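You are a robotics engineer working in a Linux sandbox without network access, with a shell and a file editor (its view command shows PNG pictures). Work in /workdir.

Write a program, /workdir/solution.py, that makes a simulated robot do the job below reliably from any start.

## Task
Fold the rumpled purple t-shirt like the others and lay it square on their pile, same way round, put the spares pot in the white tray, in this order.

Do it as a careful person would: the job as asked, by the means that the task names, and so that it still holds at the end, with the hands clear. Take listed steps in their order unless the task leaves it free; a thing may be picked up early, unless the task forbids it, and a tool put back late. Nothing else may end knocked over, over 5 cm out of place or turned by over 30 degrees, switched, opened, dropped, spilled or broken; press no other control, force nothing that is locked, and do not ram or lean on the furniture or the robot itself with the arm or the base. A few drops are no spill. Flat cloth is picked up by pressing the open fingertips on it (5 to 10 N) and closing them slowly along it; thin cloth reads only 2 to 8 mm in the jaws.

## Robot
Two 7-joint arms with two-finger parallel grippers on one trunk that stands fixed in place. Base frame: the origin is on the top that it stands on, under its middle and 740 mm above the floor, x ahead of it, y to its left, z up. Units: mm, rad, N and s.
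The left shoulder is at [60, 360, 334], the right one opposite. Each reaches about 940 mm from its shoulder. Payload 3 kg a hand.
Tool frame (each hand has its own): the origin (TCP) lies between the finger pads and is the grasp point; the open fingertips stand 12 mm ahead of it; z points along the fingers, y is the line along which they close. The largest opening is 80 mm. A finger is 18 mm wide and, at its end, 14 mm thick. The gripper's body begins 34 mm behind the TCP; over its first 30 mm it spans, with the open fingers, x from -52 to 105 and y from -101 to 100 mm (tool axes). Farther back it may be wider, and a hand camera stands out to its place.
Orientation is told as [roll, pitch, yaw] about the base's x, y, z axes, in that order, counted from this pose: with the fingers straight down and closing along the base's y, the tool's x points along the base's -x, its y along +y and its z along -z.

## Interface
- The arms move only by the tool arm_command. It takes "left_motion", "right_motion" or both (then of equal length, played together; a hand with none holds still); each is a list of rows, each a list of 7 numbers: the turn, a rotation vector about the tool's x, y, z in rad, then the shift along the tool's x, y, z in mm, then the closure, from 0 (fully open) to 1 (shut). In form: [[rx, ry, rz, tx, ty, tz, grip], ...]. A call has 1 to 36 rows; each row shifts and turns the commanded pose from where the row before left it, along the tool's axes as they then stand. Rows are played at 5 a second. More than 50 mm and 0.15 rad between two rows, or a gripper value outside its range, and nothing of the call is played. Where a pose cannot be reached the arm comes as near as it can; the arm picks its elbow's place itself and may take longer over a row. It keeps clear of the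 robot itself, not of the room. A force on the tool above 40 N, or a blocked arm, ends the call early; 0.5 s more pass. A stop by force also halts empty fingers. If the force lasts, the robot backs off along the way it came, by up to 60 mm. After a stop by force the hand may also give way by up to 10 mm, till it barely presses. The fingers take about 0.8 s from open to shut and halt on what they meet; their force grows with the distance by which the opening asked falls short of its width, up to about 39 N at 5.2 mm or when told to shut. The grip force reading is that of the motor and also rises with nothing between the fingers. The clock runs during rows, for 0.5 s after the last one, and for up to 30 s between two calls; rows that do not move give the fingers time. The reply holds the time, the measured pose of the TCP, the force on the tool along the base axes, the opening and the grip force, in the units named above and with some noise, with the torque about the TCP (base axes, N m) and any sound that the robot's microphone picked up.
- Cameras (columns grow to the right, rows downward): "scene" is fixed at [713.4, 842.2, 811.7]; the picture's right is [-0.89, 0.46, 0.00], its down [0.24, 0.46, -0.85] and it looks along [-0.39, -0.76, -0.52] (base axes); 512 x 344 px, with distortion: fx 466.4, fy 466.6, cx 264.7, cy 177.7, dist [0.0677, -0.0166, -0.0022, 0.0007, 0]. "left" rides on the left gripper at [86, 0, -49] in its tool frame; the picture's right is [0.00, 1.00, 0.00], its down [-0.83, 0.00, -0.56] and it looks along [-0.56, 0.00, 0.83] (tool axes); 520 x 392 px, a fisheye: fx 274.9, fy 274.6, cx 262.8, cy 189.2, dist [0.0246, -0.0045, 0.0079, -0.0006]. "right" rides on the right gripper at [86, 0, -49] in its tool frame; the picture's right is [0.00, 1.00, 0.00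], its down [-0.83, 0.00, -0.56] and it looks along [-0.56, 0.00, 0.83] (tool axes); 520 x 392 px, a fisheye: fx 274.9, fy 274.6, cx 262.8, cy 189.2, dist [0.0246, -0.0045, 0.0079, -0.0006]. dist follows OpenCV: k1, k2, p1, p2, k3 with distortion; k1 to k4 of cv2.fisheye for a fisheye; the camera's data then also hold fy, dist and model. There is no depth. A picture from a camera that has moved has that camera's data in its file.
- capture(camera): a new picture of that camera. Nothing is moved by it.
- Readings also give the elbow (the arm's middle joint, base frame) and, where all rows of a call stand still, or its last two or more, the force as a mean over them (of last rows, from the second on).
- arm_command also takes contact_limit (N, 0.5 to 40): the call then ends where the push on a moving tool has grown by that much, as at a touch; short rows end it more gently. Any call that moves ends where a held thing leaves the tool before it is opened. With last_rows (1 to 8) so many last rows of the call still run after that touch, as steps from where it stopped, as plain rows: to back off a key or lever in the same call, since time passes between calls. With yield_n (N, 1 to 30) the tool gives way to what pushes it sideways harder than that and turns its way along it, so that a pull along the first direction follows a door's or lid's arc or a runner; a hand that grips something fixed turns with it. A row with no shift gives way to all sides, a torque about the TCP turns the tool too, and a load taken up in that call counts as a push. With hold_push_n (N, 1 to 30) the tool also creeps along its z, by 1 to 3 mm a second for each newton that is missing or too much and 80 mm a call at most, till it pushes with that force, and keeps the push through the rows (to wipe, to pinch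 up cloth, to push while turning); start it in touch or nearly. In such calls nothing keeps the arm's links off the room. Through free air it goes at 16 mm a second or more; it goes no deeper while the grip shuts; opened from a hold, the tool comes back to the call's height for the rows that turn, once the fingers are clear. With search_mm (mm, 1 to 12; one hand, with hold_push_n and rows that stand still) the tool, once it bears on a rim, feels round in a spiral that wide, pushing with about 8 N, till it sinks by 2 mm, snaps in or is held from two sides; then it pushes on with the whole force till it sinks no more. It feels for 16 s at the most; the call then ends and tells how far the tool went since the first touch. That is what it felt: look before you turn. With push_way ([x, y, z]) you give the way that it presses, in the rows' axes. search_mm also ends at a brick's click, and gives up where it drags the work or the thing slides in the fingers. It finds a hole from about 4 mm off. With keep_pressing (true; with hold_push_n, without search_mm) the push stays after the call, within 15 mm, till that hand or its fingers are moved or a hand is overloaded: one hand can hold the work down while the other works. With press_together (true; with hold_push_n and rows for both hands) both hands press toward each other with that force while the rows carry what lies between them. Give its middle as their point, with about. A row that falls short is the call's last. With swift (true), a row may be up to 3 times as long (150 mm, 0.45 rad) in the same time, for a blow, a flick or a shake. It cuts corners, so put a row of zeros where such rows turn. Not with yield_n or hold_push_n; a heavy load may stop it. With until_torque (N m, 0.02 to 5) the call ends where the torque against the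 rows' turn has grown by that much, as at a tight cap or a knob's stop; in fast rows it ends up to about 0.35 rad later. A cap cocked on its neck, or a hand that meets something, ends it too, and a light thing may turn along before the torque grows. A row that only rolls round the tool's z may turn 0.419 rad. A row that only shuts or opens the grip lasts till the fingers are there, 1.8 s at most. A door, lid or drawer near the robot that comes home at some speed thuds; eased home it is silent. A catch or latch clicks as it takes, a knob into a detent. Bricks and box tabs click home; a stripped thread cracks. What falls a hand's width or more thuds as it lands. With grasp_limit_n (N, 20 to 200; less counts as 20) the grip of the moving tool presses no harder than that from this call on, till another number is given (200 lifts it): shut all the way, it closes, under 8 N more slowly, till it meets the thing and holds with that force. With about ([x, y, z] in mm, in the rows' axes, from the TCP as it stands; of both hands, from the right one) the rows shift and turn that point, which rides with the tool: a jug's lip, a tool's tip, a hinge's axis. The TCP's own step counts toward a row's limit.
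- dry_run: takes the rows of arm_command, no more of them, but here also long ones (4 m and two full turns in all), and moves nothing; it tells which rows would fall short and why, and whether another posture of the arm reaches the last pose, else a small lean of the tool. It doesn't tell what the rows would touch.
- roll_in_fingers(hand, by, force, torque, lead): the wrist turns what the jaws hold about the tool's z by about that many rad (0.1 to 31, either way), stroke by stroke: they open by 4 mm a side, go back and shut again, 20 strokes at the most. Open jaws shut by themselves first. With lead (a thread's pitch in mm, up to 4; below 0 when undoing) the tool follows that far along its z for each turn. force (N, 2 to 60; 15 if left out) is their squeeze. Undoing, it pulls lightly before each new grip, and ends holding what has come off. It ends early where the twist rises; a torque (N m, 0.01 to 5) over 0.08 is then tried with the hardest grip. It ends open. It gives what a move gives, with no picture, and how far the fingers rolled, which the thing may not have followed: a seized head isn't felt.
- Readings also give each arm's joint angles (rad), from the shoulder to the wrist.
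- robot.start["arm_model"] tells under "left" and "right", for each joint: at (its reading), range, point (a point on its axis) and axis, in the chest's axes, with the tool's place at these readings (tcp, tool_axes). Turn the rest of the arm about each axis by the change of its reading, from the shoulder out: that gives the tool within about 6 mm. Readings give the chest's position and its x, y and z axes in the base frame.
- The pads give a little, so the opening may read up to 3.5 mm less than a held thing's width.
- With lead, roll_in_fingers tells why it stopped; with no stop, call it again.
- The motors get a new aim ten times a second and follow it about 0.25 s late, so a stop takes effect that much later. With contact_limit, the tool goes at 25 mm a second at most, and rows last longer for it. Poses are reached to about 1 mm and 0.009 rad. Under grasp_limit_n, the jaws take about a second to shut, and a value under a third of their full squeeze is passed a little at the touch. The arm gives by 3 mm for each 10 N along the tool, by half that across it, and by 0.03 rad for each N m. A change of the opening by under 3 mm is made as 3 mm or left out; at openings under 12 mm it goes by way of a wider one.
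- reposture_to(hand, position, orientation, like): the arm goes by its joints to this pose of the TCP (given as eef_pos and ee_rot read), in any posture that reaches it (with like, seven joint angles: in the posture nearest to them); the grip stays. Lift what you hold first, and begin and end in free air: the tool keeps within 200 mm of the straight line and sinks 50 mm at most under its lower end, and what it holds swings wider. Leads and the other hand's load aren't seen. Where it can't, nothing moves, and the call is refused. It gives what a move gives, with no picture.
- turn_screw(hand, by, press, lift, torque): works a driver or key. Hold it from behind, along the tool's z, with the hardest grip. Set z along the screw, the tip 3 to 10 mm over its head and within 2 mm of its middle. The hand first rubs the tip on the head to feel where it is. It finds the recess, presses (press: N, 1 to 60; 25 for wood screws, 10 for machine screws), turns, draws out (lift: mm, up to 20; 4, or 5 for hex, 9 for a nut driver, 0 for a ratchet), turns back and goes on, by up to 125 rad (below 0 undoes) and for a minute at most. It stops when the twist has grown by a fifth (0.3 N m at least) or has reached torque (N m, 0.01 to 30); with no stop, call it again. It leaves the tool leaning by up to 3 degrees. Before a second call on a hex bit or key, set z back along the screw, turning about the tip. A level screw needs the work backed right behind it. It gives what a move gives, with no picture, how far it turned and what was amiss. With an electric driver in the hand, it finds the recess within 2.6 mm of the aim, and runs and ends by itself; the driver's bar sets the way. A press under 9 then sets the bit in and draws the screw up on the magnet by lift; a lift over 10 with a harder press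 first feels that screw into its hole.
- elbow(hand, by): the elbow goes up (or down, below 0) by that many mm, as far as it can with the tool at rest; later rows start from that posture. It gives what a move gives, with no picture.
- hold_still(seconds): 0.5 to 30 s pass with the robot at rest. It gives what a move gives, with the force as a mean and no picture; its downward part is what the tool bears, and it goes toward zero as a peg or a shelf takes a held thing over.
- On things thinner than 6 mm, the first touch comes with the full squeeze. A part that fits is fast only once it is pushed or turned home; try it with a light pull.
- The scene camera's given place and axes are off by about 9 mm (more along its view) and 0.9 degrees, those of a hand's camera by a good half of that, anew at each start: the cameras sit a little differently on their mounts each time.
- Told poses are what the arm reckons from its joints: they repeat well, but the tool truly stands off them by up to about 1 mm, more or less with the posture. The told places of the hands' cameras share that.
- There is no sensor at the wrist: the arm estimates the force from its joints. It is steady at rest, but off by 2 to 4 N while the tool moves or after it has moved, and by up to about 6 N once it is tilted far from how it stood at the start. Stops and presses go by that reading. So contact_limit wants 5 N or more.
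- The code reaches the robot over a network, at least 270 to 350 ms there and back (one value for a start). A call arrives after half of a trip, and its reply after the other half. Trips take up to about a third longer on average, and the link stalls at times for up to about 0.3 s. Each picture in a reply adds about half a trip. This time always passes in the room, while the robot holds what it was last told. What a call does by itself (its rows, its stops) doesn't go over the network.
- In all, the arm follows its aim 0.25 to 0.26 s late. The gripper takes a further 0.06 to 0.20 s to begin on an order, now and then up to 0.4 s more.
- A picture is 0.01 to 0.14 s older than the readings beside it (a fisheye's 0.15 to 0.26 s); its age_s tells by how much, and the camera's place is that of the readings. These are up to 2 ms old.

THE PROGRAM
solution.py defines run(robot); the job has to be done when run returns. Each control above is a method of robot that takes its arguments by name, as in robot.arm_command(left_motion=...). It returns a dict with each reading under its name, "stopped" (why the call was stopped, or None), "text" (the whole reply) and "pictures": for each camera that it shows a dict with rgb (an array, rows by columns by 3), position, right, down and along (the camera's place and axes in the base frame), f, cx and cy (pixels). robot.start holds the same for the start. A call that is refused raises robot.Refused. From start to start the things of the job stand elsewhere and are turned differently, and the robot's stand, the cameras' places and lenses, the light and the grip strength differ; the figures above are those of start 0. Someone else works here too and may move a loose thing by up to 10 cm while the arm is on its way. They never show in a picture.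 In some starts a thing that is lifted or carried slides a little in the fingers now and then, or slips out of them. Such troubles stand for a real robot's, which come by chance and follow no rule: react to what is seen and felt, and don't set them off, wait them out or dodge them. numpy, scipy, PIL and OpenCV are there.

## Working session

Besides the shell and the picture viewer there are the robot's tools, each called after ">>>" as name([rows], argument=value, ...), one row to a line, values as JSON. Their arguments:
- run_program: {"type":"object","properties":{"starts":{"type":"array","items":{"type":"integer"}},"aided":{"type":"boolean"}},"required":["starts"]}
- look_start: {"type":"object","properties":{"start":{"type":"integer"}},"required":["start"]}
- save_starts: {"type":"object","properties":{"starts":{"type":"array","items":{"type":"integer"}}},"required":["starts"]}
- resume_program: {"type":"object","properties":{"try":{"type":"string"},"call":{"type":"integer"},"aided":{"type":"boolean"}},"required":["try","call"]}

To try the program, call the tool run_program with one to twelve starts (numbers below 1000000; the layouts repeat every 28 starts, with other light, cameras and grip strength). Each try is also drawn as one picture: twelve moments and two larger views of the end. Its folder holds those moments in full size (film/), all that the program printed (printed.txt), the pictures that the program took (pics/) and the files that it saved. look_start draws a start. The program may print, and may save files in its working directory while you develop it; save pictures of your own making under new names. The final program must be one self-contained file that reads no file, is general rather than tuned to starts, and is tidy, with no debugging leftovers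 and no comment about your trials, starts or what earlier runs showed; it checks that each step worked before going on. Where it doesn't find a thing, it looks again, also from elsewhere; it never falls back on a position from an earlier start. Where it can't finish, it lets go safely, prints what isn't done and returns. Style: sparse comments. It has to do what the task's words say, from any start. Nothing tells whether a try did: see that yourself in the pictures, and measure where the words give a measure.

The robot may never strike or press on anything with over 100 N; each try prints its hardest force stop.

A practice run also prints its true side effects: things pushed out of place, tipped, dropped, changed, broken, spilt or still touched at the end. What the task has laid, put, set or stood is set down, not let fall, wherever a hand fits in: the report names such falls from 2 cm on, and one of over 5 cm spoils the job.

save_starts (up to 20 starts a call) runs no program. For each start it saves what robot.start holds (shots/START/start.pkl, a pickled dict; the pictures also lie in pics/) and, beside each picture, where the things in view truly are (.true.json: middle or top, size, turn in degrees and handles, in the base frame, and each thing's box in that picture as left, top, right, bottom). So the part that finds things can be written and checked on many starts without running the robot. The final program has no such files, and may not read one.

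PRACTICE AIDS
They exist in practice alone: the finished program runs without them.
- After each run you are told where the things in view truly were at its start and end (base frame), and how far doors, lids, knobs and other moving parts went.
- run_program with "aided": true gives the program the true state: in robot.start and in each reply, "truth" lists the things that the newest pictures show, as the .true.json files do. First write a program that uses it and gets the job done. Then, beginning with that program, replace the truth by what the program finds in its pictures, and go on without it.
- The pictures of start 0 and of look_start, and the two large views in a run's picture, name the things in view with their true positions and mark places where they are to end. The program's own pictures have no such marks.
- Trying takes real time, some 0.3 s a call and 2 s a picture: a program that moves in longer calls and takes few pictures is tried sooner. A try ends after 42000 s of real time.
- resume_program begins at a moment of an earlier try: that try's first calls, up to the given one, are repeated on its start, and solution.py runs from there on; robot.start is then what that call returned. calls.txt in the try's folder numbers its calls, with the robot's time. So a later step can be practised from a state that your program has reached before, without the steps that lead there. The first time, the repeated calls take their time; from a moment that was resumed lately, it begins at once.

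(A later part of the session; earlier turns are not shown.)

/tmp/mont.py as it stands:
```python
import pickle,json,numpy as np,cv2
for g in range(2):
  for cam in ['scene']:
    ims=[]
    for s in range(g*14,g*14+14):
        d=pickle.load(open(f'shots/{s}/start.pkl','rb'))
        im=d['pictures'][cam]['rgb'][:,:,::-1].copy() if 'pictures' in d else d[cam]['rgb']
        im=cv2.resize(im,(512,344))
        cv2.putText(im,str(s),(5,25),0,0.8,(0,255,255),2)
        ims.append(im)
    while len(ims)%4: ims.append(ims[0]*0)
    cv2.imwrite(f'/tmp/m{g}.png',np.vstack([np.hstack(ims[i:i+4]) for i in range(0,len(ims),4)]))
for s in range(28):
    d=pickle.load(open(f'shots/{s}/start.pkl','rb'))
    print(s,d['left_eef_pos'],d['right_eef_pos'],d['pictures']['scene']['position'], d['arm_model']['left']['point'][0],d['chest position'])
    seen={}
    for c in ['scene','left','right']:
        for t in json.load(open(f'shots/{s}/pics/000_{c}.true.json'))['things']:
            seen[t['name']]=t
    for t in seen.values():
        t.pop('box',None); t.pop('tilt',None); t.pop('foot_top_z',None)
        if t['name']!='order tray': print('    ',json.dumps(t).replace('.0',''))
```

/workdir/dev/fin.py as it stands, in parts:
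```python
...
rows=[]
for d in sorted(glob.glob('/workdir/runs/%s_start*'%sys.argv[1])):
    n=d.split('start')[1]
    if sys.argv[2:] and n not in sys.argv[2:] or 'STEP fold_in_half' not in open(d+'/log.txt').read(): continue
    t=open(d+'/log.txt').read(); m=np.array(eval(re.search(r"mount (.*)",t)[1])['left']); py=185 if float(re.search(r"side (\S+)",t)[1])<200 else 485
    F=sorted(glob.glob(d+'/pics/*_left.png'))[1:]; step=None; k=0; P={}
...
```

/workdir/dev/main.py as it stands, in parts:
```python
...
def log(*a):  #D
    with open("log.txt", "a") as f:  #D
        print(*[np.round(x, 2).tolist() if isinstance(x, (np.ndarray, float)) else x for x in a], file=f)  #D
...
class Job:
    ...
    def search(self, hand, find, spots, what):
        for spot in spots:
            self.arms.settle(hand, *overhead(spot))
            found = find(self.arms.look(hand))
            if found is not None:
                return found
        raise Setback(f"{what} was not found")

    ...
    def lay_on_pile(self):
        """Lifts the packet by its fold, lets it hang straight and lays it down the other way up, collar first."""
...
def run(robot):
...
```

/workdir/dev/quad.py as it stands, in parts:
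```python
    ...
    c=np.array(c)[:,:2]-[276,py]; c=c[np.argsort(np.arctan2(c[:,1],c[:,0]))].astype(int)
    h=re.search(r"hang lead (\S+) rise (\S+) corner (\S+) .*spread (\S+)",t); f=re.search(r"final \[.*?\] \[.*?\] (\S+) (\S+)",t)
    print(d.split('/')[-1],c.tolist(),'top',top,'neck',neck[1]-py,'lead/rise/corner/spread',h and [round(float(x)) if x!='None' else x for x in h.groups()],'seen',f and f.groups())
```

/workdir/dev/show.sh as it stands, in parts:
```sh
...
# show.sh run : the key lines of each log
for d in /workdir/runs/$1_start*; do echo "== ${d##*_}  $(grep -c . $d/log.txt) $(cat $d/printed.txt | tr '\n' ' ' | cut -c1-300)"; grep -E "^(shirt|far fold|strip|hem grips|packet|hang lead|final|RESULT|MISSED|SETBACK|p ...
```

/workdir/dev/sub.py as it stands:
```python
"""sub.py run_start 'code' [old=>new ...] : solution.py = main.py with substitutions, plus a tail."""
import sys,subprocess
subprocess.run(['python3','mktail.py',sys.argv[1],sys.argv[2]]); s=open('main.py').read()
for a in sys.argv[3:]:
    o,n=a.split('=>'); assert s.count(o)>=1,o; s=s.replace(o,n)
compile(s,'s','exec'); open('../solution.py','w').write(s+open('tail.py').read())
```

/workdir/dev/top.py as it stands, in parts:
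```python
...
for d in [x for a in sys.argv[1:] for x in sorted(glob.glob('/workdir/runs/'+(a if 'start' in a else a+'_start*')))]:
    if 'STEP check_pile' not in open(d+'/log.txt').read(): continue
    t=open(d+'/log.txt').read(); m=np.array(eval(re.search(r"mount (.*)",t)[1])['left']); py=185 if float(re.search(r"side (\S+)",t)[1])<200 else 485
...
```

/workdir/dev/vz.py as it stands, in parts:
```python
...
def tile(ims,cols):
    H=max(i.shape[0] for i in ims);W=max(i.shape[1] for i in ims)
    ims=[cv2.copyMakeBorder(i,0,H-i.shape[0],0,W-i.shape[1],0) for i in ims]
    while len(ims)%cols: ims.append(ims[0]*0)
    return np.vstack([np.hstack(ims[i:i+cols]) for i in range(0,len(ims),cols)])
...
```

View /tmp/m.png

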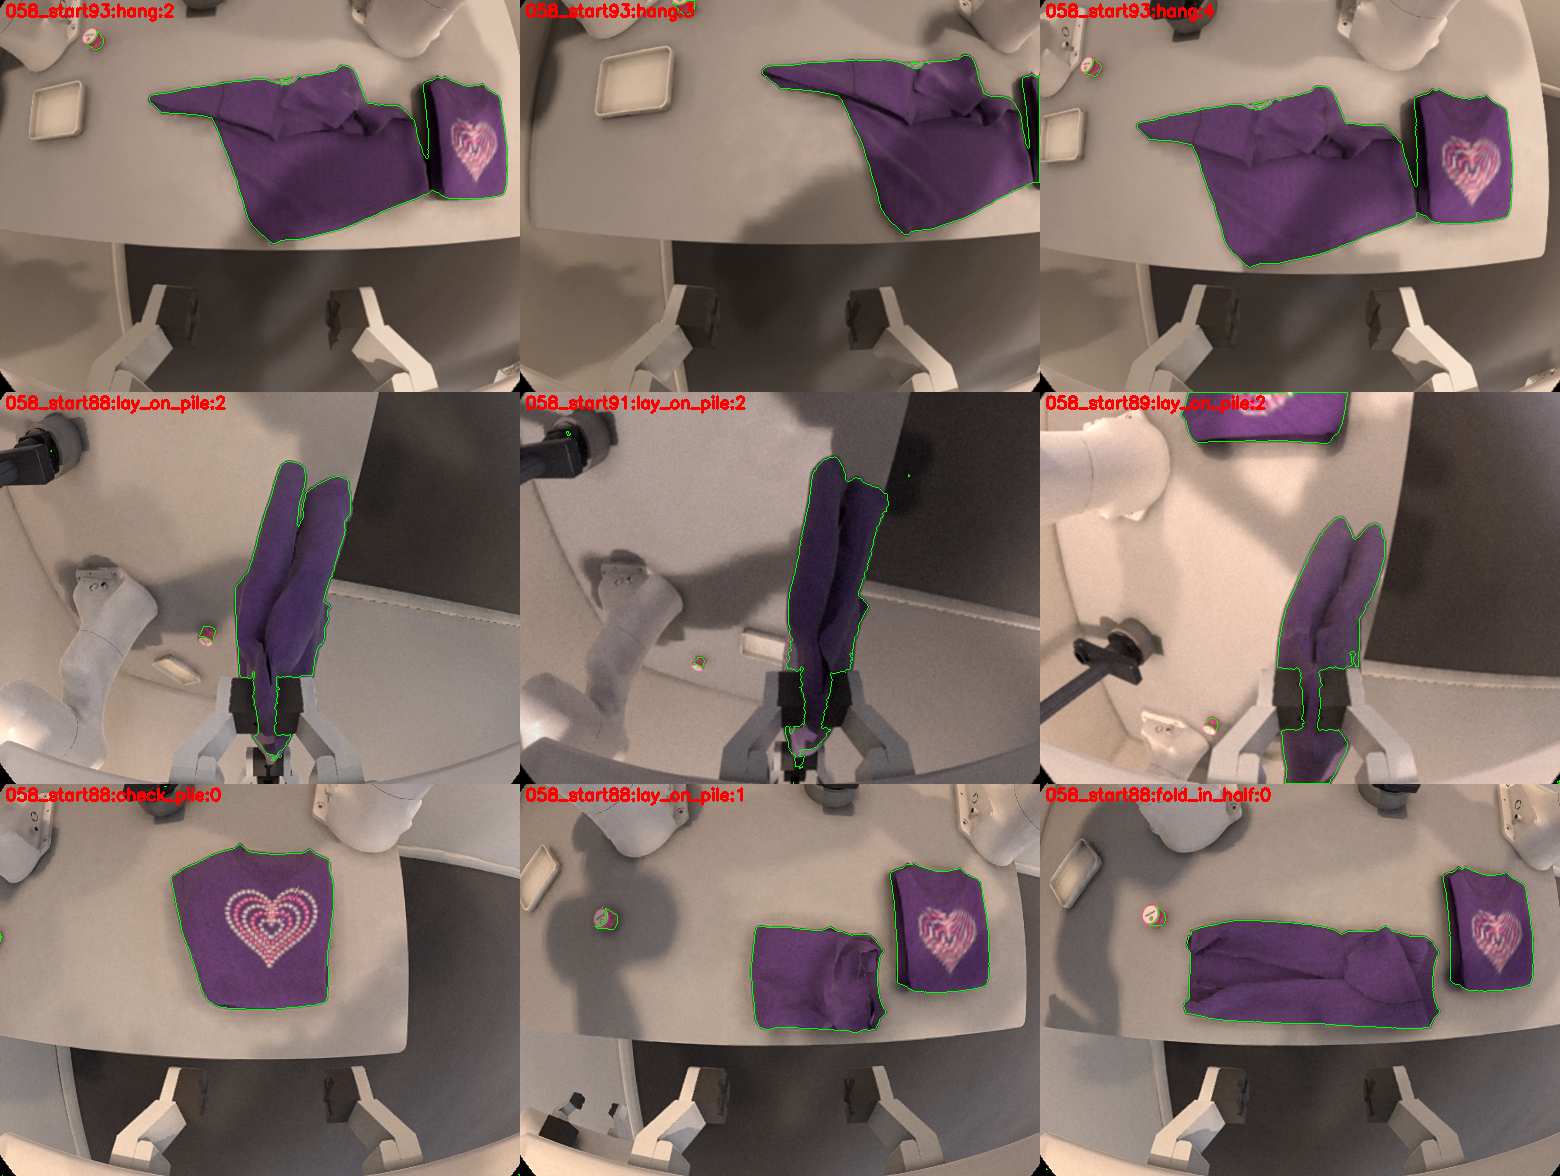

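```bash
cd /workdir/dev; cat > gw.py <<'EOF'
"""gw.py run... : grip widths and forces in lay_on_pile."""
import sys,glob,re,numpy as np
for d in [x for a in sys.argv[1:] for x in sorted(glob.glob('/workdir/runs/%s_start*'%a))]:
    t=open(d+'/log.txt').read()
    if 'STEP check_pile' not in t: continue
    s=t[t.index('STEP lay_on_pile'):t.index('STEP check_pile')]; s=s[s.index('packet'):]
    L=re.findall(r"  ([lr]) n=(\d+) t=\S+ (\[.*?\]) off (\[.*?\]) w (\S+) F (\[.*?\])",s)[2:8]
    f=re.search(r"final \[.*?\] \[.*?\] (\S+) (\S+)",t); ff=re.search(r"far fold (\S+) (\S+)",t); pk=re.search(r"sides \[(.*?\))",s)
    print(d[-11:],'B' if float(re.search(r"side (\S+)",t)[1])<200 else 'A',' '.join('%s: dz %4.1f Fz %4.1f w %s'%(h,eval(l[0][3])[2],eval(l[0][5])[2],'>'.join(x[4] for x in l)) for h in 'lr' for l in [[x for x in L if x[0]==h]]),'| fold',ff[2],pk[1],'| seen',f and f[2])
EOF
python3 gw.py 055 056 057 058
```

```text
055_start58 A l: dz  4.0 Fz 13.2 w 6.5>5.4>5.4 r: dz  3.5 Fz  8.9 w 8.1>7.0>6.8 | fold 79.18 (-88, 88) | seen 194.0
055_start59 A l: dz  3.5 Fz 10.3 w 7.8>7.0>6.8 r: dz  4.8 Fz 10.5 w 8.7>7.0>6.7 | fold 76.45 (-84, 84) | seen 200.44
055_start60 B l: dz  3.6 Fz  6.7 w 8.3>7.6>7.6 r: dz  4.9 Fz 13.7 w 7.6>6.1>5.4 | fold 86.9 (-86, 86) | seen 193.05
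055_start61 A l: dz  4.2 Fz 10.1 w 8.4>7.3>7.0 r: dz  4.7 Fz 11.7 w 7.6>7.0>7.0 | fold 75.18 (-85, 85) | seen 190.78
055_start62 A l: dz  3.6 Fz 10.4 w 8.5>7.1>7.1 r: dz  5.4 Fz 11.3 w 8.2>6.5>6.1 | fold 88.31 (-89, 87) | seen 208.19
055_start68 A l: dz  2.9 Fz  4.5 w 6.7>6.2>6.0 r: dz  4.2 Fz  9.0 w 7.0>6.0>5.4 | fold 83.34 (-89, 88) | seen 195.0
055_start69 A l: dz  3.9 Fz  6.5 w 7.9>6.8>6.7 r: dz  4.5 Fz 13.8 w 7.7>6.8>6.5 | fold 77.17 (-87, 87) | seen 192.72
055_start70 B l: dz  4.8 Fz  9.9 w 8.4>8.0>7.8 r: dz  4.0 Fz 12.5 w 6.2>5.6>5.6 | fold 79.19 (-85, 85) | seen 212.85
055_start77 A l: dz  3.3 Fz  7.7 w 7.7>6.7>6.7 r: dz  3.9 Fz  7.8 w 8.8>7.9>7.7 | fold 82.98 (-84, 84) | seen 190.35
055_start78 B l: dz  3.8 Fz  7.4 w 7.0>6.6>6.2 r: dz  4.5 Fz 17.9 w 5.9>5.5>4.7 | fold 79.25 (-86, 86) | seen 202.47
056_start62 A l: dz  3.2 Fz  8.6 w 8.2>7.1>7.1 r: dz  5.2 Fz 12.3 w 8.2>6.8>6.5 | fold 86.39 (-92, 91) | seen 218.0
056_start63 B l: dz  3.8 Fz  7.8 w 8.5>7.6>7.6 r: dz  4.1 Fz 11.8 w 7.6>6.0>6.0 | fold 82.31 (-86, 86) | seen 184.82
056_start67 A l: dz  3.7 Fz  8.7 w 7.7>7.2>7.0 r: dz  4.9 Fz 11.6 w 7.6>6.5>6.1 | fold 90.61 (-84, 85) | seen 208.97
056_start68 A l: dz  2.9 Fz  9.4 w 8.2>7.4>7.3 r: dz  4.1 Fz  9.5 w 8.8>7.2>4.8 | fold 74.62 (-83, 83) | seen 196.15
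056_start70 B l: dz  3.3 Fz  8.6 w 6.8>6.6>6.4 r: dz  3.7 Fz 12.7 w 7.0>6.0>5.6 | fold 74.11 (-87, 86) | seen 214.0
056_start71 A l: dz  3.5 Fz  6.5 w 7.1>6.8>6.5 r: dz  4.6 Fz 11.5 w 6.8>5.9>5.9 | fold 85.15 (-85, 85) | seen 192.0
056_start72 A l: dz  3.2 Fz  7.3 w 7.8>7.3>7.3 r: dz  5.3 Fz 11.8 w 7.8>6.5>6.3 | fold 70.3 (-85, 85) | seen 201.93
056_start73 A l: dz  2.9 Fz 10.7 w 7.0>6.7>6.4 r: dz  4.4 Fz 10.7 w 8.0>7.4>7.0 | fold 72.36 (-87, 87) | seen 197.02
057_start62 A l: dz  3.9 Fz 10.8 w 8.2>7.5>7.1 r: dz  4.3 Fz 10.3 w 7.5>6.5>6.5 | fold 77.95 (-86, 85) | seen 204.83
057_start67 A l: dz  3.8 Fz 12.7 w 6.7>6.5>6.5 r: dz  4.5 Fz  9.7 w 8.8>5.2>5.0 | fold 78.99 (-82, 81) | seen 187.44
057_start70 B l: dz  3.3 Fz  5.2 w 7.8>7.4>7.2 r: dz  4.6 Fz 14.1 w 7.4>6.6>6.2 | fold 72.0 (-83, 83) | seen 188.43
057_start72 A l: dz  3.5 Fz  9.9 w 8.2>6.9>6.9 r: dz  4.6 Fz 10.4 w 8.6>5.0>4.8 | fold 71.27 (-85, 85) | seen 198.19
057_start74 A l: dz  4.5 Fz 12.2 w 8.2>7.5>7.5 r: dz  4.8 Fz 11.6 w 7.1>6.5>6.1 | fold 71.2 (-83, 83) | seen None
057_start76 A l: dz  3.2 Fz  9.0 w 8.0>6.4>6.4 r: dz  4.3 Fz  9.6 w 8.4>6.8>6.6 | fold 79.56 (-83, 83) | seen 194.58
057_start78 B l: dz  4.1 Fz  9.6 w 7.0>6.6>6.6 r: dz  4.5 Fz 17.2 w 9.0>7.8>7.4 | fold 76.37 (-85, 85) | seen 195.18
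057_start79 A l: dz  4.6 Fz 12.8 w 8.4>7.0>6.8 r: dz  4.4 Fz  9.5 w 6.6>5.8>4.8 | fold 77.64 (-83, 84) | seen 190.09
057_start80 B l: dz  2.9 Fz  7.7 w 6.8>6.2>5.6 r: dz  4.4 Fz 19.7 w 6.0>5.2>5.0 | fold 82.0 (-81, 80) | seen 188.0
057_start81 A l: dz  3.6 Fz 10.1 w 7.2>6.8>6.6 r: dz  5.3 Fz 13.1 w 8.1>7.0>6.9 | fold 80.57 (-88, 88) | seen 194.0
057_start82 A l: dz  3.1 Fz  9.2 w 6.6>6.2>6.2 r: dz  4.2 Fz 10.9 w 8.2>7.0>6.6 | fold 82.0 (-78, 79) | seen 192.27
057_start83 A l: dz  3.3 Fz 10.2 w 8.3>7.7>7.4 r: dz  4.6 Fz 11.0 w 7.0>5.4>5.4 | fold 64.85 (-82, 82) | seen 204.97
058_start84 A l: dz  3.7 Fz 11.5 w 8.6>7.2>7.2 r: dz  4.1 Fz 10.3 w 7.6>6.1>5.0 | fold 64.43 (-83, 83) | seen 183.0
058_start85 A l: dz  3.8 Fz  9.9 w 7.3>6.8>6.5 r: dz  4.9 Fz 11.4 w 7.5>6.2>6.0 | fold 81.0 (-81, 81) | seen 196.01
058_start86 A l: dz  3.4 Fz  7.6 w 7.2>7.0>6.8 r: dz  4.5 Fz 10.4 w 7.5>6.8>6.5 | fold 82.0 (-82, 81) | seen 184.32
058_start88 B l: dz  3.3 Fz  4.6 w 8.0>7.0>7.0 r: dz  6.3 Fz 17.8 w 7.7>3.2>2.9 | fold 82.0 (-80, 80) | seen 227.0
058_start89 A l: dz  3.7 Fz 13.4 w 6.9>6.7>6.4 r: dz  4.9 Fz 10.7 w 6.7>4.6>4.6 | fold 82.0 (-85, 84) | seen None
058_start90 A l: dz  2.9 Fz  6.6 w 8.3>8.0>7.7 r: dz  5.0 Fz 11.1 w 7.7>6.1>6.1 | fold 67.95 (-83, 84) | seen 204.0
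058_start91 B l: dz  3.5 Fz  7.7 w 8.6>7.4>7.4 r: dz  4.1 Fz 12.5 w 9.0>7.4>7.4 | fold 79.51 (-80, 80) | seen 194.29
058_start92 A l: dz  3.1 Fz 10.7 w 8.0>7.7>7.3 r: dz  5.2 Fz 15.6 w 8.8>7.0>6.6 | fold 80.04 (-79, 79) | seen 198.76
058_start94 A l: dz  3.6 Fz 12.0 w 7.6>6.7>6.4 r: dz  5.1 Fz 11.4 w 7.8>6.7>6.4 | fold 74.96 (-81, 82) | seen 202.0
058_start95 A l: dz  3.8 Fz 11.0 w 6.8>6.5>6.5 r: dz  4.7 Fz  9.4 w 7.5>3.7>3.6 | fold 68.56 (-76, 80) | seen 195.97
```

```bash
cd /workdir/dev; cat mktail.py; cat var.sh var2.sh last.sh; cat laytail.py | head -40; cat exp.txt | tail -40; grep -n "" ../runs/058_start88/calls.txt | sed -n '68,92p' | cut -c1-140
```

```text
"""mktail.py run_start 'code' : a tail that rebuilds the Job from a try's log and runs code."""
import sys,re
t=open('/workdir/runs/%s/log.txt'%sys.argv[1]).read()
g=re.search(r"survey edge (\S+) pile (\[.*?\]) (\[.*?\]) side (\S+) end (\S+) pot .* mount (.*)",t).groups()
heart=re.findall(r"   pile (\[.*?\])",t)[0]; ax=re.search(r"strip (\[.*?\]) (\S+) hem \S+ \S+ top (\S+)",t)
open('/workdir/dev/tail.py','w').write(f'''

def run(robot):
    job = Job(robot); arms = job.arms
    job.edge, job.pile, job.side, job.end, job.heart = {g[0]}, Frame({g[1]}, {g[2]}), {g[3]}, {g[4]}, np.array({heart})
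    arms.mount = {{h: np.array(m) for h, m in {g[5]}.items()}}
    {"job.axis = heading(%s); job.collar = Frame(%s, job.axis).at(%s, 0)"%(ax[2],ax[1],ax[3]) if ax else "pass"}
    for h in HANDS:
        w = arms.width(h); arms.aim[h] = (*arms.aim[h][:2], SHUT if w < 12 else 1 - w / 80)
    log("survey edge", job.edge, "pile", job.pile.origin, job.pile.U, "side", job.side, "end", job.end, "pot", None, "mount", {g[5]})
    def peek(*cams):
        for c in cams:
            r = robot.capture(camera=c)
        log("   PEEK", [(t.get("own_corners"), t.get("neck"), t.get("corners"), t.get("top_z")) for t in r.get("truth") or [] if t["name"] == "purple t-shirt"])
    job.peek = peek
    try:
{chr(10).join("        "+l for l in sys.argv[2].split(chr(10)))}
    except Exception:
        import traceback
        log(traceback.format_exc()[-900:])
''')
#!/bin/bash
# var.sh run_start axis 'release code' : far-flap release variant, then a look at the strip
python3 mktail.py $1 "V = heading($2 - 90); p0 = arms.place('right').copy()
def R(along, z, pitch, c, rows=1): return {'right': (np.array([*(p0[:2] - along * V), z]), tool(90, pitch), c), 'rows': rows}
$3
last = [-0.31, -0.85, -0.42]
arms.go({'left': (job.at(-31, -88, 220), pointing(last, spin=170), AJAR), 'right': (job.at(-41, -500, 140), tool(70, 10))})
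arms.settle('right', job.at(-21, -660, 220), tool(20, 10))
log('STEP fold_in_half'); job.shirt_outline(-223, 8)" && ./build.sh tail.py
#!/bin/bash
# var2.sh run_start yaw du dv ajar over u_end [more code]: hem corner pinch variant
python3 mktail.py $1 "job.fold_far_side()
log('STEP fold_in_half'); job.shirt_outline(-223, 8)
$8"
python3 - <<P
s=open('main.py').read()
for a,b in (("corner = hem + 14 * shirt.U - 8 * shirt.V","corner = hem + $3 * shirt.U - $4 * shirt.V"),
 ('"right": ([*corner, 90], tool(90))','"right": ([*corner, 90], tool($2), $5)'),
 ("np.array([*place, z]), 90, pitch, 60","np.array([*place, z]), $2, pitch, 60"),
 ("min(corner[0], self.edge - 3)","min(corner[0], self.edge + 3)"),
 ("shirt.at(-395, hem_fold - 24)","shirt.at($7, hem_fold - $6)")):
    assert s.count(a)==1,a
    s=s.replace(a,b)
open('../solution.py','w').write(s+open('tail.py').read())
P
#!/bin/bash
# last.sh [cols scale] : log and pictures of the newest run
d=/workdir/runs/$(ls /workdir/runs | tail -1); echo $d
sed -e 's/ stop=None//' -e 's/el=\[[^]]*\] //' -e 's/rot=\[[^]]*\] //' $d/log.txt | grep -v "capture" | cut -c1-${W:-230}
/workdir/dev/mont.py /tmp/a.png ${1:-3} ${2:-1.0} $(ls $d/pics/*.png | grep -v /000_)
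"""laytail.py run_start [peek] [old=>new ...] : a tail that runs lay_on_pile from after the pinch, then check_pile."""
import sys,re,subprocess,textwrap
run=sys.argv[1]; t=open('/workdir/runs/%s/log.txt'%run).read(); s=open('main.py').read()
body=s[s.index("        pile, level = self.pile, PILE_TOP + length"):s.index("    def check_pile")]
body=body[:body.index("        over = pair(")]+body[body.index("        rise = "):]
for a in sys.argv[2:]:
    if '=>' in a:
        o,n=a.split('=>'); assert o in body,o; body=body.replace(o,n)
g=re.search(r"packet (\[.*?\]) length (\S+)",t); h=re.search(r"hang lead (\S+) .*spread (\S+)",t)
head=f"self = job; packet = Frame({g[1]}, job.axis); length, lead, spread = {g[2]}, {h[1]}, {h[2]}; middle = packet.of((arms.place('left') + arms.place('right'))[:2] / 2)[0] - 21\n"
if 'peek' in sys.argv:
    head+='''plain = arms.go
def slow(*ways, **k):
    for w in ways:
        plain(w, **k) if len(w) > 1 else robot.hold_still(seconds=4)
        r = robot.capture(camera="left"); T = [t for t in r["truth"] if t["name"] == "purple t-shirt"]
        if T:
            c = np.array(T[0]["own_corners"]); log("   GAP", arms.reply["clock"], arms.place("left")[2], "hem", norm((c[0] - c[1])[:2]), "tips", norm((c[2] - c[3])[:2]), c)
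arms.go = slow
'''
code=head+textwrap.dedent(body)+("arms.go = plain\n" if 'peek' in sys.argv else "")+"log('STEP check_pile'); job.check_pile()"
subprocess.run(['python3','mktail.py',run,code]); subprocess.run(['./build.sh','tail.py'])
packet = Frame([349.7, 271.05], job.axis); fold, middle = -95.4, -2.0
def pair(centre, z, along, lean_l, lean_r, pitch=0, closure=None, spread=SP, dz=0):
    f = Frame(centre, along); P = turn(np.cross(UP, [*f.U, 0]), pitch)
    return {"left": (f.at(0, -spread, z + dz / 2), P @ leaning(-f.V, lean_l), closure), "right": (f.at(0, spread, z - dz / 2), P @ leaning(f.V, lean_r), closure)}
grip = packet.at(fold + AT, middle); over = pair(grip, 80, packet.U, -14, 35, -8, 0.4)
arms.settle("left", over["left"][0] + [40, 0, 60], over["left"][1]); arms.go(over)
arms.pinch({h: over[h][0][:2] for h in HANDS}, packet.U, ZZ, 22)
peek("left", "right")
def meas(tag, *cams):
    for c in cams or ["left"]: r = robot.capture(camera=c)
    t = [t for t in r["truth"] if t["name"] == "purple t-shirt"][0]
    a, b = arms.place("left"), arms.place("right"); d = unit((a - b) * [1, 1, 0]); m = (a + b) / 2
    log("MEAS", tag, "neck", float((t["neck"] - m) @ d), float(m[2] - t["neck"][2]), "hem", [round(float((c - m) @ d)) for c in t["own_corners"][:2]], [round(m[2] - c[2]) for c in t["own_corners"][:2]], "w", arms.width("left"), arms.width("right"))
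arms.go(pair(grip + 30 * packet.U, 50, packet.U, -14, 35), pair(grip + 45 * packet.U + [40, 0], 150, heading(75), -14, 35), pair([410, 220], 285, heading(55), -14, 35), pair([400, 230], 300, heading(15), -14, 35), {"rows": 4}); meas("plain", "left", "scene")
c = [400, 230]
for tag, a in (("right20", (-8, 20, 10, None, SP, 0)), ("right20+15", (-8, 20, 10, None, SP, 15)), ("back+15", (-14, 35, 10, None, SP, 15))):
    arms.go(pair(c, 300, heading(5), *a), {"rows": 4}); meas(tag, "left", "right", "scene")
68:68 193.4 s reposture_to
69:69 194.7 s arm_command
70:70 197.2 s reposture_to
71:71 198.8 s arm_command
72:72 199.2 s capture
73:73 202.3 s reposture_to
74:74 202.7 s capture
75:75 205.4 s reposture_to
76:76 207.5 s arm_command
77:77 211.2 s arm_command
78:78 213.9 s arm_command
79:79 217.0 s arm_command
80:80 217.4 s capture
81:81 220.7 s arm_command
82:82 223.2 s arm_command
83:83 226.3 s arm_command
84:84 229.2 s reposture_to
85:85 230.5 s arm_command
86:86 233.5 s reposture_to
87:87 234.8 s arm_command
88:88 235.2 s capture
89:89 237.3 s arm_command
90:90 238.5 s reposture_to
91:91 240.0 s arm_command
92:92 241.4 s reposture_to
```

```bash
cd /workdir/dev; python3 sub.py 058_start88 "log('STEP lay_on_pile'); job.lay_on_pile(); log('STEP check_pile'); job.check_pile()" '        rise, hanging = 0.0, Frame(pile.at(122, 255), heading(5))
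        arms.go(pair(packet.at(middle + 30, 0, 50), packet.U, 0, lead, 90),
=>        rise, hanging = 0.0, Frame(pile.at(122, 255), heading(5))
        self.peek("right", "left")
        arms.go(pair(packet.at(middle + 30, 0, 50), packet.U, 0, lead, 90)); self.peek("right")
        arms.go(pair(packet.at(55, 0, 150) + [40, 0, 0], heading(75))); self.peek("right")
        arms.go(
' '        arms.go(over)
=>        arms.go(over); self.peek("right")
' '        corner = find_corner(=>        self.peek("right")
        corner = find_corner('
```

```text
(no output)
```

>>> resume_program(try="058_start88", call=67, aided=true)

```text
start 88: the program ran to its end; ended at 241 s after 29 calls; force stops 0; side effects: none; picture: runs/059_start88/film.png
truly, at the start (base frame, mm): purple t-shirt middle [252.0, -136.0, 22.0], its own corners (two of the hem, then the upper outer ends) [[303.0, -112.0, 3.0], [248.0, -142.0, 2.0], [219.0, -74.0, 1.0], [297.0, -250.0, 2.0]], the middle of its top edge [207.0, -171.0, 2.0], 22% lying open; spares pot middle [251.0, -412.0, 17.0], turned -67.0 degrees; order tray top [132.0, -645.0, 4.0], turned 135.0 degrees; white tray middle [132.0, -645.0, 11.0], turned 135.0 degrees
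truly, at the end (base frame, mm): purple t-shirt middle [270.0, 169.0, 51.0], its own corners (two of the hem, then the upper outer ends) [[206.0, 71.0, 2.0], [198.0, 223.0, 43.0], [215.0, 132.0, 54.0], [188.0, 120.0, 43.0]], the middle of its top edge [154.0, 190.0, 34.0], 31% lying open; spares pot middle [251.0, -412.0, 17.0], turned -67.0 degrees; order tray top [132.0, -645.0, 4.0], turned 135.0 degrees; folded purple t-shirt middle [275.0, 185.0, 31.0], turned 91.0 degrees; folded purple t-shirt middle [265.0, 181.0, 10.0], turned 89.0 degrees; white tray middle [132.0, -645.0, 11.0], turned 135.0 degrees
```

```bash
cd /workdir/dev; grep -vE "skew|look" ../runs/059_start88/log.txt | sed -e 's/np.float64//g' | cut -c1-170 | sed -n '8,34p'; python3 - <<'EOF'
import glob,cv2,numpy as np,vz
F=sorted(glob.glob('/workdir/runs/059_start88/pics/*_right.png'))[1:]+sorted(glob.glob('/workdir/runs/059_start88/pics/*_left.png'))[3:4]
ims=[np.clip((cv2.imread(f)/255.)**0.7*255,0,255).astype(np.uint8) for f in F]
cv2.imwrite('/tmp/m.png',vz.tile(ims,3)); print(F)
EOF
```

```text
  l settle t=202.4 [404.2, -89.7, 341.1] q [0.7, 0.3, 0.0, 1.6, 0.4, 1.6, 0.7] dev 0.03 None
packet [357.84, -144.14] length 230.18 extent 0.0 217.01 sides [(-80, 80), (-80, 76), (-78, 76), (-84, 77), (-75, 80), (-74, 76)]
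  l settle t=205.4 [337.2, -132.2, 139.5] q [1.1, 0.4, 0.0, 2.1, -0.3, 0.7, 1.3] dev 0.01 None
  l n=6 t=207.6 [297.9, -132.6, 80.1] off [0.52, 0.03, 0.1] w 48.3 F [1.0, 1.9, 0.1] q [1.1, 0.4, 0.0, 2.2, -0.4, 0.6, 1.4]
  r n=6 t=207.6 [410.6, -138.9, 79.3] off [-0.57, 0.6, -0.7] w 47.7 F [-1.1, -0.2, -1.3] q [0.2, 0.4, 0.2, 2.3, 0.3, 1.1, -3.0]
   PEEK [([[398.0, 51.0, 19.0], [352.0, 49.0, 29.0], [426.0, -34.0, 13.0], [287.0, -9.0, 20.0]], [369.0, 64.0, 2.0], [[447.0, 61.0, 4.0], [315.0, 75.0, 2.0], [283.0, -134
  l n=12 t=211.4 [298.9, -113.2, 20.1] off [0.31, -2.54, 3.6] w 8.0 F [0.9, -1.4, 7.3] q [1.2, 0.6, -0.0, 2.2, -0.4, 0.5, 1.5]
  r n=12 t=211.4 [414.9, -118.8, 23.0] off [2.52, -1.26, 6.5] w 7.7 F [-2.9, -4.6, 17.9] q [0.2, 0.6, 0.2, 2.2, 0.4, 1.0, -3.0]
   PEEK [([[400.0, 52.0, 19.0], [350.0, 48.0, 26.0], [427.0, -33.0, 13.0], [287.0, -9.0, 21.0]], [370.0, 65.0, 2.0], [[449.0, 61.0, 4.0], [316.0, 77.0, 2.0], [278.0, -112
  l n=2 t=214.3 [298.8, -102.9, 49.7] off [-0.22, -0.23, -0.3] w 7.0 F [1.3, 3.3, -0.1] q [1.1, 0.4, -0.0, 2.3, -0.4, 0.3, 1.4]
  r n=2 t=214.3 [412.6, -110.1, 50.0] off [-0.22, -0.55, 0.0] w 3.2 F [-1.6, -0.9, -3.2] q [0.3, 0.5, 0.2, 2.2, 0.3, 1.1, -2.8]
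   PEEK [([[401.0, 56.0, 15.0], [352.0, 53.0, 25.0], [427.0, -31.0, 13.0], [287.0, -4.0, 20.0]], [372.0, 69.0, 2.0], [[450.0, 64.0, 4.0], [318.0, 82.0, 2.0], [278.0, -102
  l n=3 t=216.4 [341.8, -73.6, 149.3] off [-0.13, -0.16, -0.7] w 7.0 F [1.6, 2.4, -1.6] q [0.9, 0.2, 0.1, 2.4, -0.3, 0.4, 1.0]
  r n=3 t=216.4 [452.2, -103.3, 150.5] off [0.15, -0.36, 0.5] w 3.2 F [-1.7, 1.0, -4.0] q [0.2, 0.4, 0.2, 2.1, 0.4, 1.3, -2.7]
   PEEK [([[456.0, -14.0, 7.0], [408.0, -3.0, 12.0], [465.0, -90.0, 36.0], [335.0, -34.0, 29.0]], [429.0, 0.0, 2.0], [[509.0, -30.0, 12.0], [381.0, 28.0, 2.0], [322.0, -6
  l n=4 t=218.6 [368.9, -44.9, 277.1] off [-0.53, -0.15, -0.08] w 7.0 F [0.8, 0.5, -2.3] q [0.8, -0.1, 0.1, 2.4, 0.2, 0.6, 0.1]
  r n=4 t=218.6 [462.6, -110.1, 277.4] off [-0.22, 0.04, 0.22] w 3.2 F [-1.3, -0.5, -3.8] q [0.2, 0.1, 0.2, 2.0, 0.5, 1.5, -2.3]
  l n=11 t=221.7 [400.7, -9.4, 305.5] off [-0.19, -0.17, -0.68] w 7.0 F [0.6, 0.4, -1.5] q [0.8, -0.1, -0.0, 2.3, 0.3, 1.0, -0.9]
  r n=11 t=221.7 [411.2, -123.1, 305.4] off [0.38, -0.3, -0.78] w 3.2 F [-0.6, -0.7, -2.4] q [0.2, -0.3, 0.1, 2.6, 0.9, 1.1, -1.8]
   PEEK [([[414.0, -171.0, 112.0], [418.0, -37.0, 111.0], [399.0, -123.0, 158.0], [434.0, -82.0, 99.0]], [386.0, -66.0, 81.0], [[437.0, 12.0, 127.0], [377.0, 13.0, 106.0]
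hang lead 0.63 rise 0.0 corner 86.39 short 1.61 spread 57
  l n=10 t=225.7 [187.6, 241.4, 274.7] off [-0.56, -0.3, -1.09] w 6.7 F [0.3, 0.0, -0.9] q [0.6, -0.5, -0.4, 2.8, 0.3, 1.8, -1.2]
  r n=10 t=225.7 [190.3, 127.1, 275.8] off [-0.14, -0.63, 0.01] w 3.2 F [-3.0, -1.3, -4.5] q [0.5, -0.0, 0.5, 2.4, 1.4, 1.2, -1.1]
  l n=7 t=228.0 [366.0, 245.4, 70.4] off [-0.51, 0.13, -0.52] w 7.0 F [-0.9, 1.2, -2.0] q [0.6, 0.3, -0.4, 2.5, 0.5, 1.0, -1.7]
  r n=7 t=228.0 [369.1, 130.9, 70.5] off [0.31, -0.39, -0.42] w 3.2 F [-4.0, -1.2, -1.9] q [0.5, 0.6, 0.3, 2.1, 1.2, 0.8, -1.6]
  l n=9 t=231.1 [440.6, 220.3, 220.1] off [0.2, -0.44, 0.1] w 35.8 F [-0.4, 1.4, -0.8] q [0.6, 0.1, -0.4, 2.2, 0.2, 1.4, -1.0]
  r n=9 t=231.1 [436.0, -99.8, 220.1] off [-0.8, -0.41, 0.1] w 36.2 F [-2.5, -1.9, -2.9] q [0.1, 0.1, 0.2, 2.4, 1.0, 1.2, -1.7]
['/workdir/runs/059_start88/pics/104_right.png', '/workdir/runs/059_start88/pics/107_right.png', '/workdir/runs/059_start88/pics/109_right.png', '/workdir/runs/059_start88/pics/113_right.png', '/workdir/runs/059_start88/pics/114_left.png']
```

View /tmp/m.png

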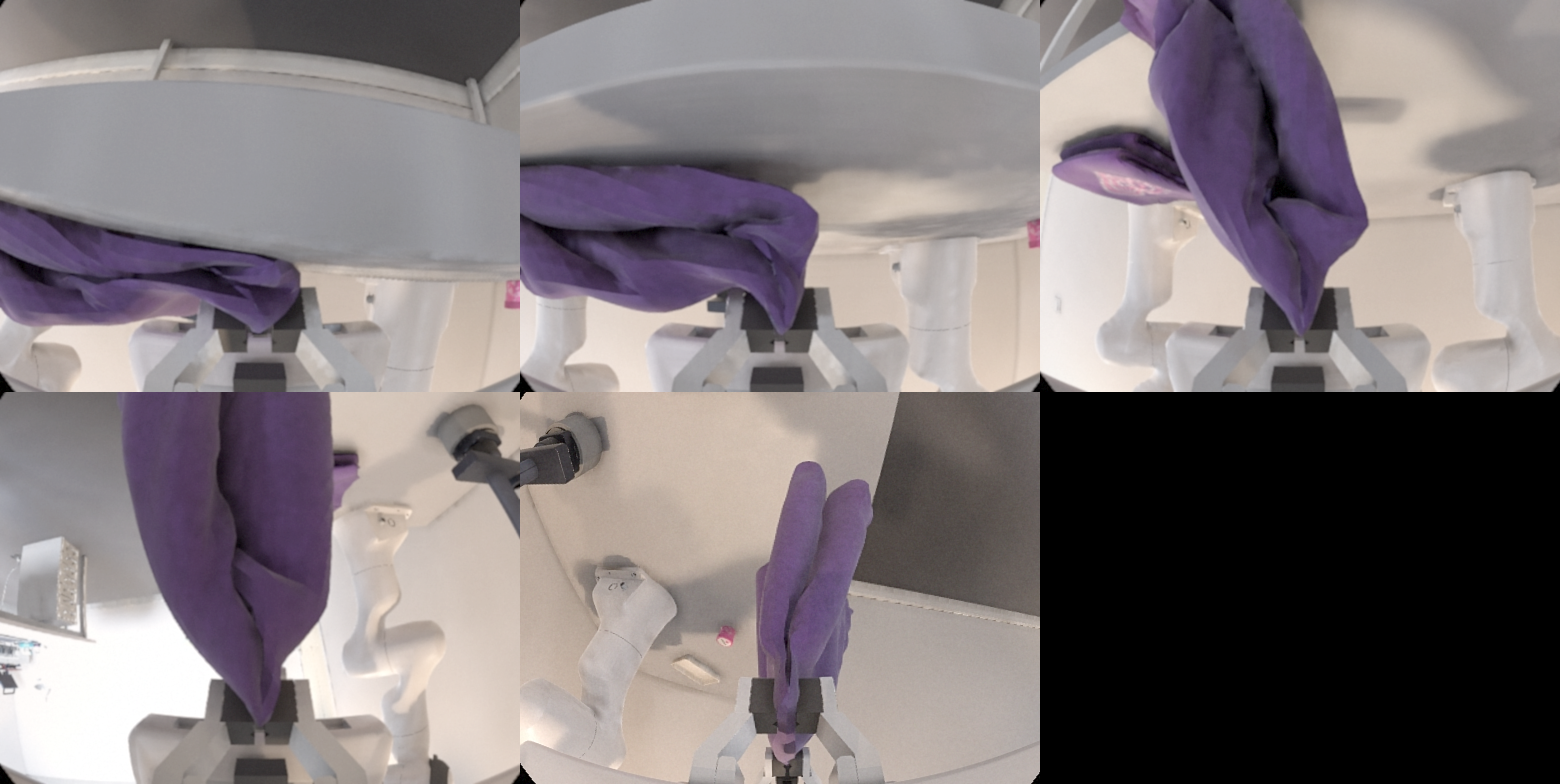

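```bash
cd /workdir/dev; for d in ../runs/05[5678]_start*; do grep -A30 "STEP lay_on_pile" $d/log.txt | grep " r n=12" | head -1 | sed "s|^|${d##*/}|" | sed 's/ q .*//'; done | sort -t'[' -k2 -n | cut -c1-140
python3 sub.py 058_start88 "log('STEP lay_on_pile'); job.lay_on_pile()" '        rise, hanging = 0.0, Frame(pile.at(122, 255), heading(5))
=>        log("TORQUE shut", arms.reply["right_torque"], arms.reply["left_torque"], arms.reply["text"]); arms.go(pair(packet.at(middle + 30, 0, 50), packet.U, 0, lead, 90)); log("TORQUE lifted", arms.reply["right_torque"], arms.reply["left_torque"]); return
' '        arms.go(over)
=>        arms.go(over); log("TORQUE over", arms.reply["right_torque"])
        for z in (42, 28, 24, 21, 18.5, 16.5):
            arms.go({h: ([*over[h][0][:2], z],) for h in HANDS}, {"rows": 2}); log("TORQUE", z, arms.reply["right_torque"], arms.reply["left_torque"])
'
```

```text
057_start80  r n=12 t=201.0 [394.0, -137.7, 20.9] off [1.75, -0.67, 4.4] w 6.0 F [-2.3, -3.2, 19.7]
057_start83  r n=12 t=199.5 [398.4, 165.5, 21.1] off [1.38, 0.65, 4.6] w 7.0 F [0.6, -2.4, 11.0]
058_start92  r n=12 t=197.0 [402.0, 169.8, 21.7] off [1.55, 0.31, 5.2] w 8.8 F [-1.2, -3.0, 15.6]
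058_start94  r n=12 t=204.4 [406.1, 168.2, 21.6] off [2.04, -0.14, 5.1] w 7.8 F [0.1, -4.7, 11.4]
057_start70  r n=12 t=199.2 [407.7, -123.3, 21.1] off [1.33, -1.23, 4.6] w 7.4 F [1.5, -2.7, 14.1]
058_start91  r n=12 t=215.6 [408.0, -121.1, 20.6] off [1.42, -0.26, 4.1] w 9.0 F [-3.0, -4.6, 12.5]
057_start76  r n=12 t=219.2 [408.1, 178.4, 20.8] off [2.09, -0.04, 4.3] w 8.4 F [-2.8, -5.0, 9.6]
057_start62  r n=12 t=200.8 [409.0, 163.9, 20.8] off [1.15, -0.02, 4.3] w 7.5 F [-2.4, -6.3, 10.3]
057_start78  r n=12 t=214.1 [409.2, -130.5, 21.0] off [2.02, -1.35, 4.5] w 9.0 F [-1.5, -3.8, 17.2]
058_start89  r n=12 t=211.3 [409.2, 181.1, 21.4] off [1.63, 0.12, 4.9] w 6.7 F [-0.3, -3.3, 10.7]
058_start86  r n=12 t=204.4 [409.3, 169.6, 21.0] off [1.03, -0.44, 4.5] w 7.5 F [0.0, -3.8, 10.4]
057_start74  r n=12 t=215.6 [409.7, 166.9, 21.3] off [1.59, 0.0, 4.8] w 7.1 F [1.6, -1.5, 11.6]
058_start85  r n=12 t=207.7 [410.3, 174.0, 21.4] off [1.94, 0.06, 4.9] w 7.5 F [-1.5, -3.8, 11.4]
058_start84  r n=12 t=208.7 [410.7, 168.5, 20.6] off [1.35, 0.18, 4.1] w 7.6 F [0.7, -4.7, 10.3]
057_start82  r n=12 t=204.0 [410.9, 193.3, 20.7] off [1.29, 0.39, 4.2] w 8.2 F [-1.0, -4.0, 10.9]
056_start71  r n=12 t=202.5 [411.3, 176.8, 21.1] off [1.69, -0.23, 4.6] w 6.8 F [1.8, -2.7, 11.5]
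056_start67  r n=12 t=199.1 [412.1, 171.7, 21.4] off [1.96, -0.17, 4.9] w 7.6 F [-3.8, -4.5, 11.6]
056_start70  r n=12 t=204.8 [412.1, -126.4, 20.2] off [1.64, -0.77, 3.7] w 7.0 F [0.1, -4.3, 12.7]
055_start77  r n=12 t=193.5 [413.0, 182.2, 20.4] off [1.42, -0.09, 3.9] w 8.8 F [0.8, -1.3, 7.8]
058_start90  r n=12 t=216.0 [413.0, 187.3, 21.5] off [1.35, 0.2, 5.0] w 7.7 F [-2.1, -2.4, 11.1]
057_start79  r n=12 t=212.1 [413.3, 174.6, 20.9] off [0.99, 0.29, 4.4] w 6.6 F [-0.4, -6.4, 9.5]
055_start61  r n=12 t=204.6 [413.6, 157.5, 21.2] off [1.91, 0.06, 4.7] w 7.6 F [-0.1, -4.5, 11.7]
055_start78  r n=12 t=194.7 [414.5, -131.1, 21.0] off [1.8, -0.89, 4.5] w 5.9 F [-1.8, -3.0, 17.9]
058_start88  r n=12 t=211.2 [414.8, -118.7, 22.8] off [2.42, -1.16, 6.3] w 7.7 F [-2.7, -4.6, 17.8]
056_start63  r n=12 t=190.3 [415.6, -131.8, 20.6] off [1.64, 0.22, 4.1] w 7.6 F [4.1, -7.1, 11.8]
055_start59  r n=12 t=200.0 [415.9, 169.3, 21.3] off [1.77, 0.28, 4.8] w 8.7 F [-3.5, -1.5, 10.5]
055_start60  r n=12 t=194.2 [416.4, -127.2, 21.4] off [1.9, -1.3, 4.9] w 7.6 F [-1.9, -3.7, 13.7]
056_start68  r n=12 t=215.0 [418.2, 172.9, 20.6] off [0.99, -0.69, 4.1] w 8.8 F [0.1, -0.8, 9.5]
055_start62  r n=12 t=204.2 [418.3, 183.9, 21.9] off [1.84, -0.69, 5.4] w 8.2 F [-2.0, -7.6, 11.3]
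057_start72  r n=12 t=216.3 [418.4, 189.3, 21.1] off [1.72, -0.24, 4.6] w 8.6 F [0.2, -4.3, 10.4]
057_start81  r n=12 t=208.8 [418.6, 177.9, 21.8] off [1.54, 1.02, 5.3] w 8.1 F [0.1, -4.7, 13.1]
055_start58  r n=12 t=193.7 [418.8, 183.5, 20.0] off [1.23, 0.1, 3.5] w 8.1 F [-3.3, -4.4, 8.9]
055_start68  r n=12 t=206.0 [421.5, 171.7, 20.7] off [2.2, -1.26, 4.2] w 7.0 F [0.2, -0.6, 9.0]
056_start62  r n=12 t=201.9 [422.9, 188.0, 21.7] off [1.98, 0.47, 5.2] w 8.2 F [-2.2, -6.9, 12.3]
056_start73  r n=12 t=210.9 [423.7, 162.9, 20.9] off [2.07, -0.04, 4.4] w 8.0 F [0.3, -4.1, 10.7]
057_start67  r n=12 t=204.0 [424.0, 184.5, 21.0] off [1.43, -0.52, 4.5] w 8.8 F [-4.8, -4.6, 9.7]
055_start70  r n=12 t=201.6 [424.4, -109.5, 20.5] off [1.65, -1.37, 4.0] w 6.2 F [0.5, -2.9, 12.5]
058_start95  r n=12 t=230.9 [426.6, 184.0, 21.2] off [1.69, -0.84, 4.7] w 7.5 F [-0.2, -0.7, 9.4]
056_start72  r n=12 t=207.2 [428.7, 176.8, 21.8] off [2.44, -0.02, 5.3] w 7.8 F [-1.5, -2.5, 11.8]
055_start67  r n=12 t=200.8 [429.7, 179.1, 20.5] off [0.57, 0.52, 4.0] w 8.1 F [-6.2, -4.4, 8.2]
055_start69  r n=12 t=212.6 [430.1, 191.1, 21.0] off [1.69, -0.44, 4.5] w 7.7 F [-0.1, -5.3, 13.8]
```

>>> resume_program(try="058_start88", call=67, aided=true)

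```text
start 88: the program ran to its end; ended at 222 s after 17 calls; force stops 0; side effects: order tee is still touched; picture: runs/060_start88/film.png
truly, at the start (base frame, mm): purple t-shirt middle [252.0, -136.0, 22.0], its own corners (two of the hem, then the upper outer ends) [[303.0, -112.0, 3.0], [248.0, -142.0, 2.0], [219.0, -74.0, 1.0], [297.0, -250.0, 2.0]], the middle of its top edge [207.0, -171.0, 2.0], 22% lying open; spares pot middle [251.0, -412.0, 17.0], turned -67.0 degrees; order tray top [132.0, -645.0, 4.0], turned 135.0 degrees; white tray middle [132.0, -645.0, 11.0], turned 135.0 degrees
truly, at the end (base frame, mm): purple t-shirt middle [367.0, -40.0, 17.0], its own corners (two of the hem, then the upper outer ends) [[406.0, 54.0, 16.0], [356.0, 52.0, 25.0], [429.0, -33.0, 13.0], [290.0, -2.0, 20.0]], the middle of its top edge [376.0, 68.0, 2.0], 21% lying open; spares pot middle [251.0, -412.0, 17.0], turned -67.0 degrees; order tray top [132.0, -645.0, 4.0], turned 135.0 degrees; folded purple t-shirt middle [265.0, 181.0, 10.0], turned 89.0 degrees; folded purple t-shirt middle [275.0, 185.0, 31.0], turned 91.0 degrees
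```

```bash
cd /workdir/dev; grep -vE "skew|look" ../runs/060_start88/log.txt | sed -e 's/np.float64//g' -e 's/ q \[.*//' | cut -c1-150 | sed -n '10,70p'
```

```text
  l settle t=205.2 [337.0, -132.6, 140.0]
  l n=6 t=207.3 [297.5, -132.5, 79.8] off [0.08, -0.03, -0.2] w 48.3 F [3.4, 1.9, -1.7]
  r n=6 t=207.3 [410.5, -139.1, 80.0] off [-0.7, 0.4, 0.0] w 47.7 F [-2.6, -0.6, -1.8]
TORQUE over [0.06, -0.01, 0.08]
  l n=3 t=208.8 [297.7, -132.2, 41.5] off [0.28, 0.27, -0.5] w 48.3 F [1.6, 2.0, -1.0]
  r n=3 t=208.8 [411.2, -139.9, 41.7] off [-0.0, -0.4, -0.3] w 47.7 F [-1.2, -0.5, -2.3]
TORQUE 42 [0.09, 0.16, 0.09] [-0.24, 0.25, -0.24]
  l n=3 t=210.3 [297.4, -132.8, 28.2] off [-0.02, -0.33, 0.2] w 48.3 F [0.8, 0.8, 0.3]
  r n=3 t=210.3 [411.2, -140.2, 28.0] off [-0.0, -0.7, 0.0] w 47.7 F [-1.5, 0.2, 0.3]
TORQUE 28 [0.02, 0.06, 0.17] [-0.16, 0.08, -0.21]
  l n=3 t=211.8 [297.7, -132.9, 23.9] off [0.28, -0.43, -0.1] w 48.3 F [1.6, 0.7, 0.1]
  r n=3 t=211.8 [411.5, -140.0, 24.5] off [0.3, -0.5, 0.5] w 47.7 F [-1.8, 0.7, 2.2]
TORQUE 24 [-0.09, -0.03, 0.34] [-0.06, 0.15, -0.16]
  l n=3 t=213.3 [297.5, -133.0, 21.4] off [0.08, -0.53, 0.4] w 48.3 F [1.7, 1.7, 1.4]
  r n=3 t=213.3 [411.7, -140.2, 22.8] off [0.5, -0.7, 1.8] w 47.7 F [-1.7, 0.5, 4.5]
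TORQUE 21 [0.05, -0.01, 0.35] [-0.24, 0.19, -0.14]
  l n=3 t=214.8 [297.8, -133.0, 19.2] off [0.38, -0.53, 0.7] w 48.3 F [0.6, 1.9, 3.6]
  r n=3 t=214.8 [411.8, -139.7, 21.2] off [0.6, -0.2, 2.7] w 47.7 F [-1.7, -1.5, 8.2]
TORQUE 18.5 [0.3, -0.03, 0.26] [-0.16, 0.15, -0.12]
  l n=3 t=216.3 [297.9, -133.0, 19.1] off [0.48, -0.53, 2.6] w 48.0 F [-0.3, 3.9, 8.0]
  r n=3 t=216.3 [412.0, -139.9, 20.5] off [0.8, -0.4, 4.0] w 47.7 F [-1.7, -1.5, 11.7]
TORQUE 16.5 [0.43, 0.05, 0.27] [-0.26, 0.19, -0.15]
  l n=12 t=220.1 [298.7, -112.4, 19.5] off [0.08, -1.9, 3.0] w 8.3 F [1.7, 0.9, 4.3]
  r n=12 t=220.1 [414.8, -118.9, 22.8] off [2.39, -1.36, 6.3] w 3.5 F [-2.4, -6.6, 18.1]
TORQUE shut [0.34, 0.05, -0.06] [-0.05, 0.09, -0.14] clock: 220.1
left_eef_pos: [298.7, -112.4, 19.5]
left_ee_rot: [0.138, -0.159, -0.08]
left_force: [1.7, 0.9, 4.3]
left_torque: [-0.05, 0.09, -0.14]
left_width: 8.3
left_finger_force: 12.0
left_joint angles: [1.155, 0.56, -0.037, 2.203, -0.431, 0.457, 1.449]
left_elbow: [158.9, 143.9, 557.8]
right_eef_pos: [414.8, -118.9, 22.8]
right_ee_rot: [-0.187, -0.691, -3.075]
right_force: [-2.4, -6.6, 18.1]
right_torque: [0.34, 0.05, -0.06]
right_width: 3.5
right_finger_force: 44.1
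right_joint angles: [0.213, 0.579, 0.227, 2.185, 0.347, 1.002, -2.979]
right_elbow: [291.2, -290.8, 554.0]
left joints allow a turn about the tool's z of: [5.585, -1.396]
right joints allow a turn about the tool's z of: [5.411, -1.571]
chest position: [-0.1, -0.1, 333.9]
chest axes: [[1.0, 0.0, 0.0003], [0.0, 1.0, -0.0001], [-0.0003, 0.0001, 1.0]]
  l n=2 t=221.4 [299.2, -102.8, 49.3] off [0.14, -0.29, -0.7] w 7.7 F [2.5, 1.7, -1.8]
  r n=2 t=221.4 [412.4, -110.5, 49.9] off [-0.44, -0.95, -0.1] w 3.5 F [-1.0, -0.5, -2.8]
TORQUE lifted [0.18, 0.19, 0.03] [-0.1, 0.2, -0.2]
```

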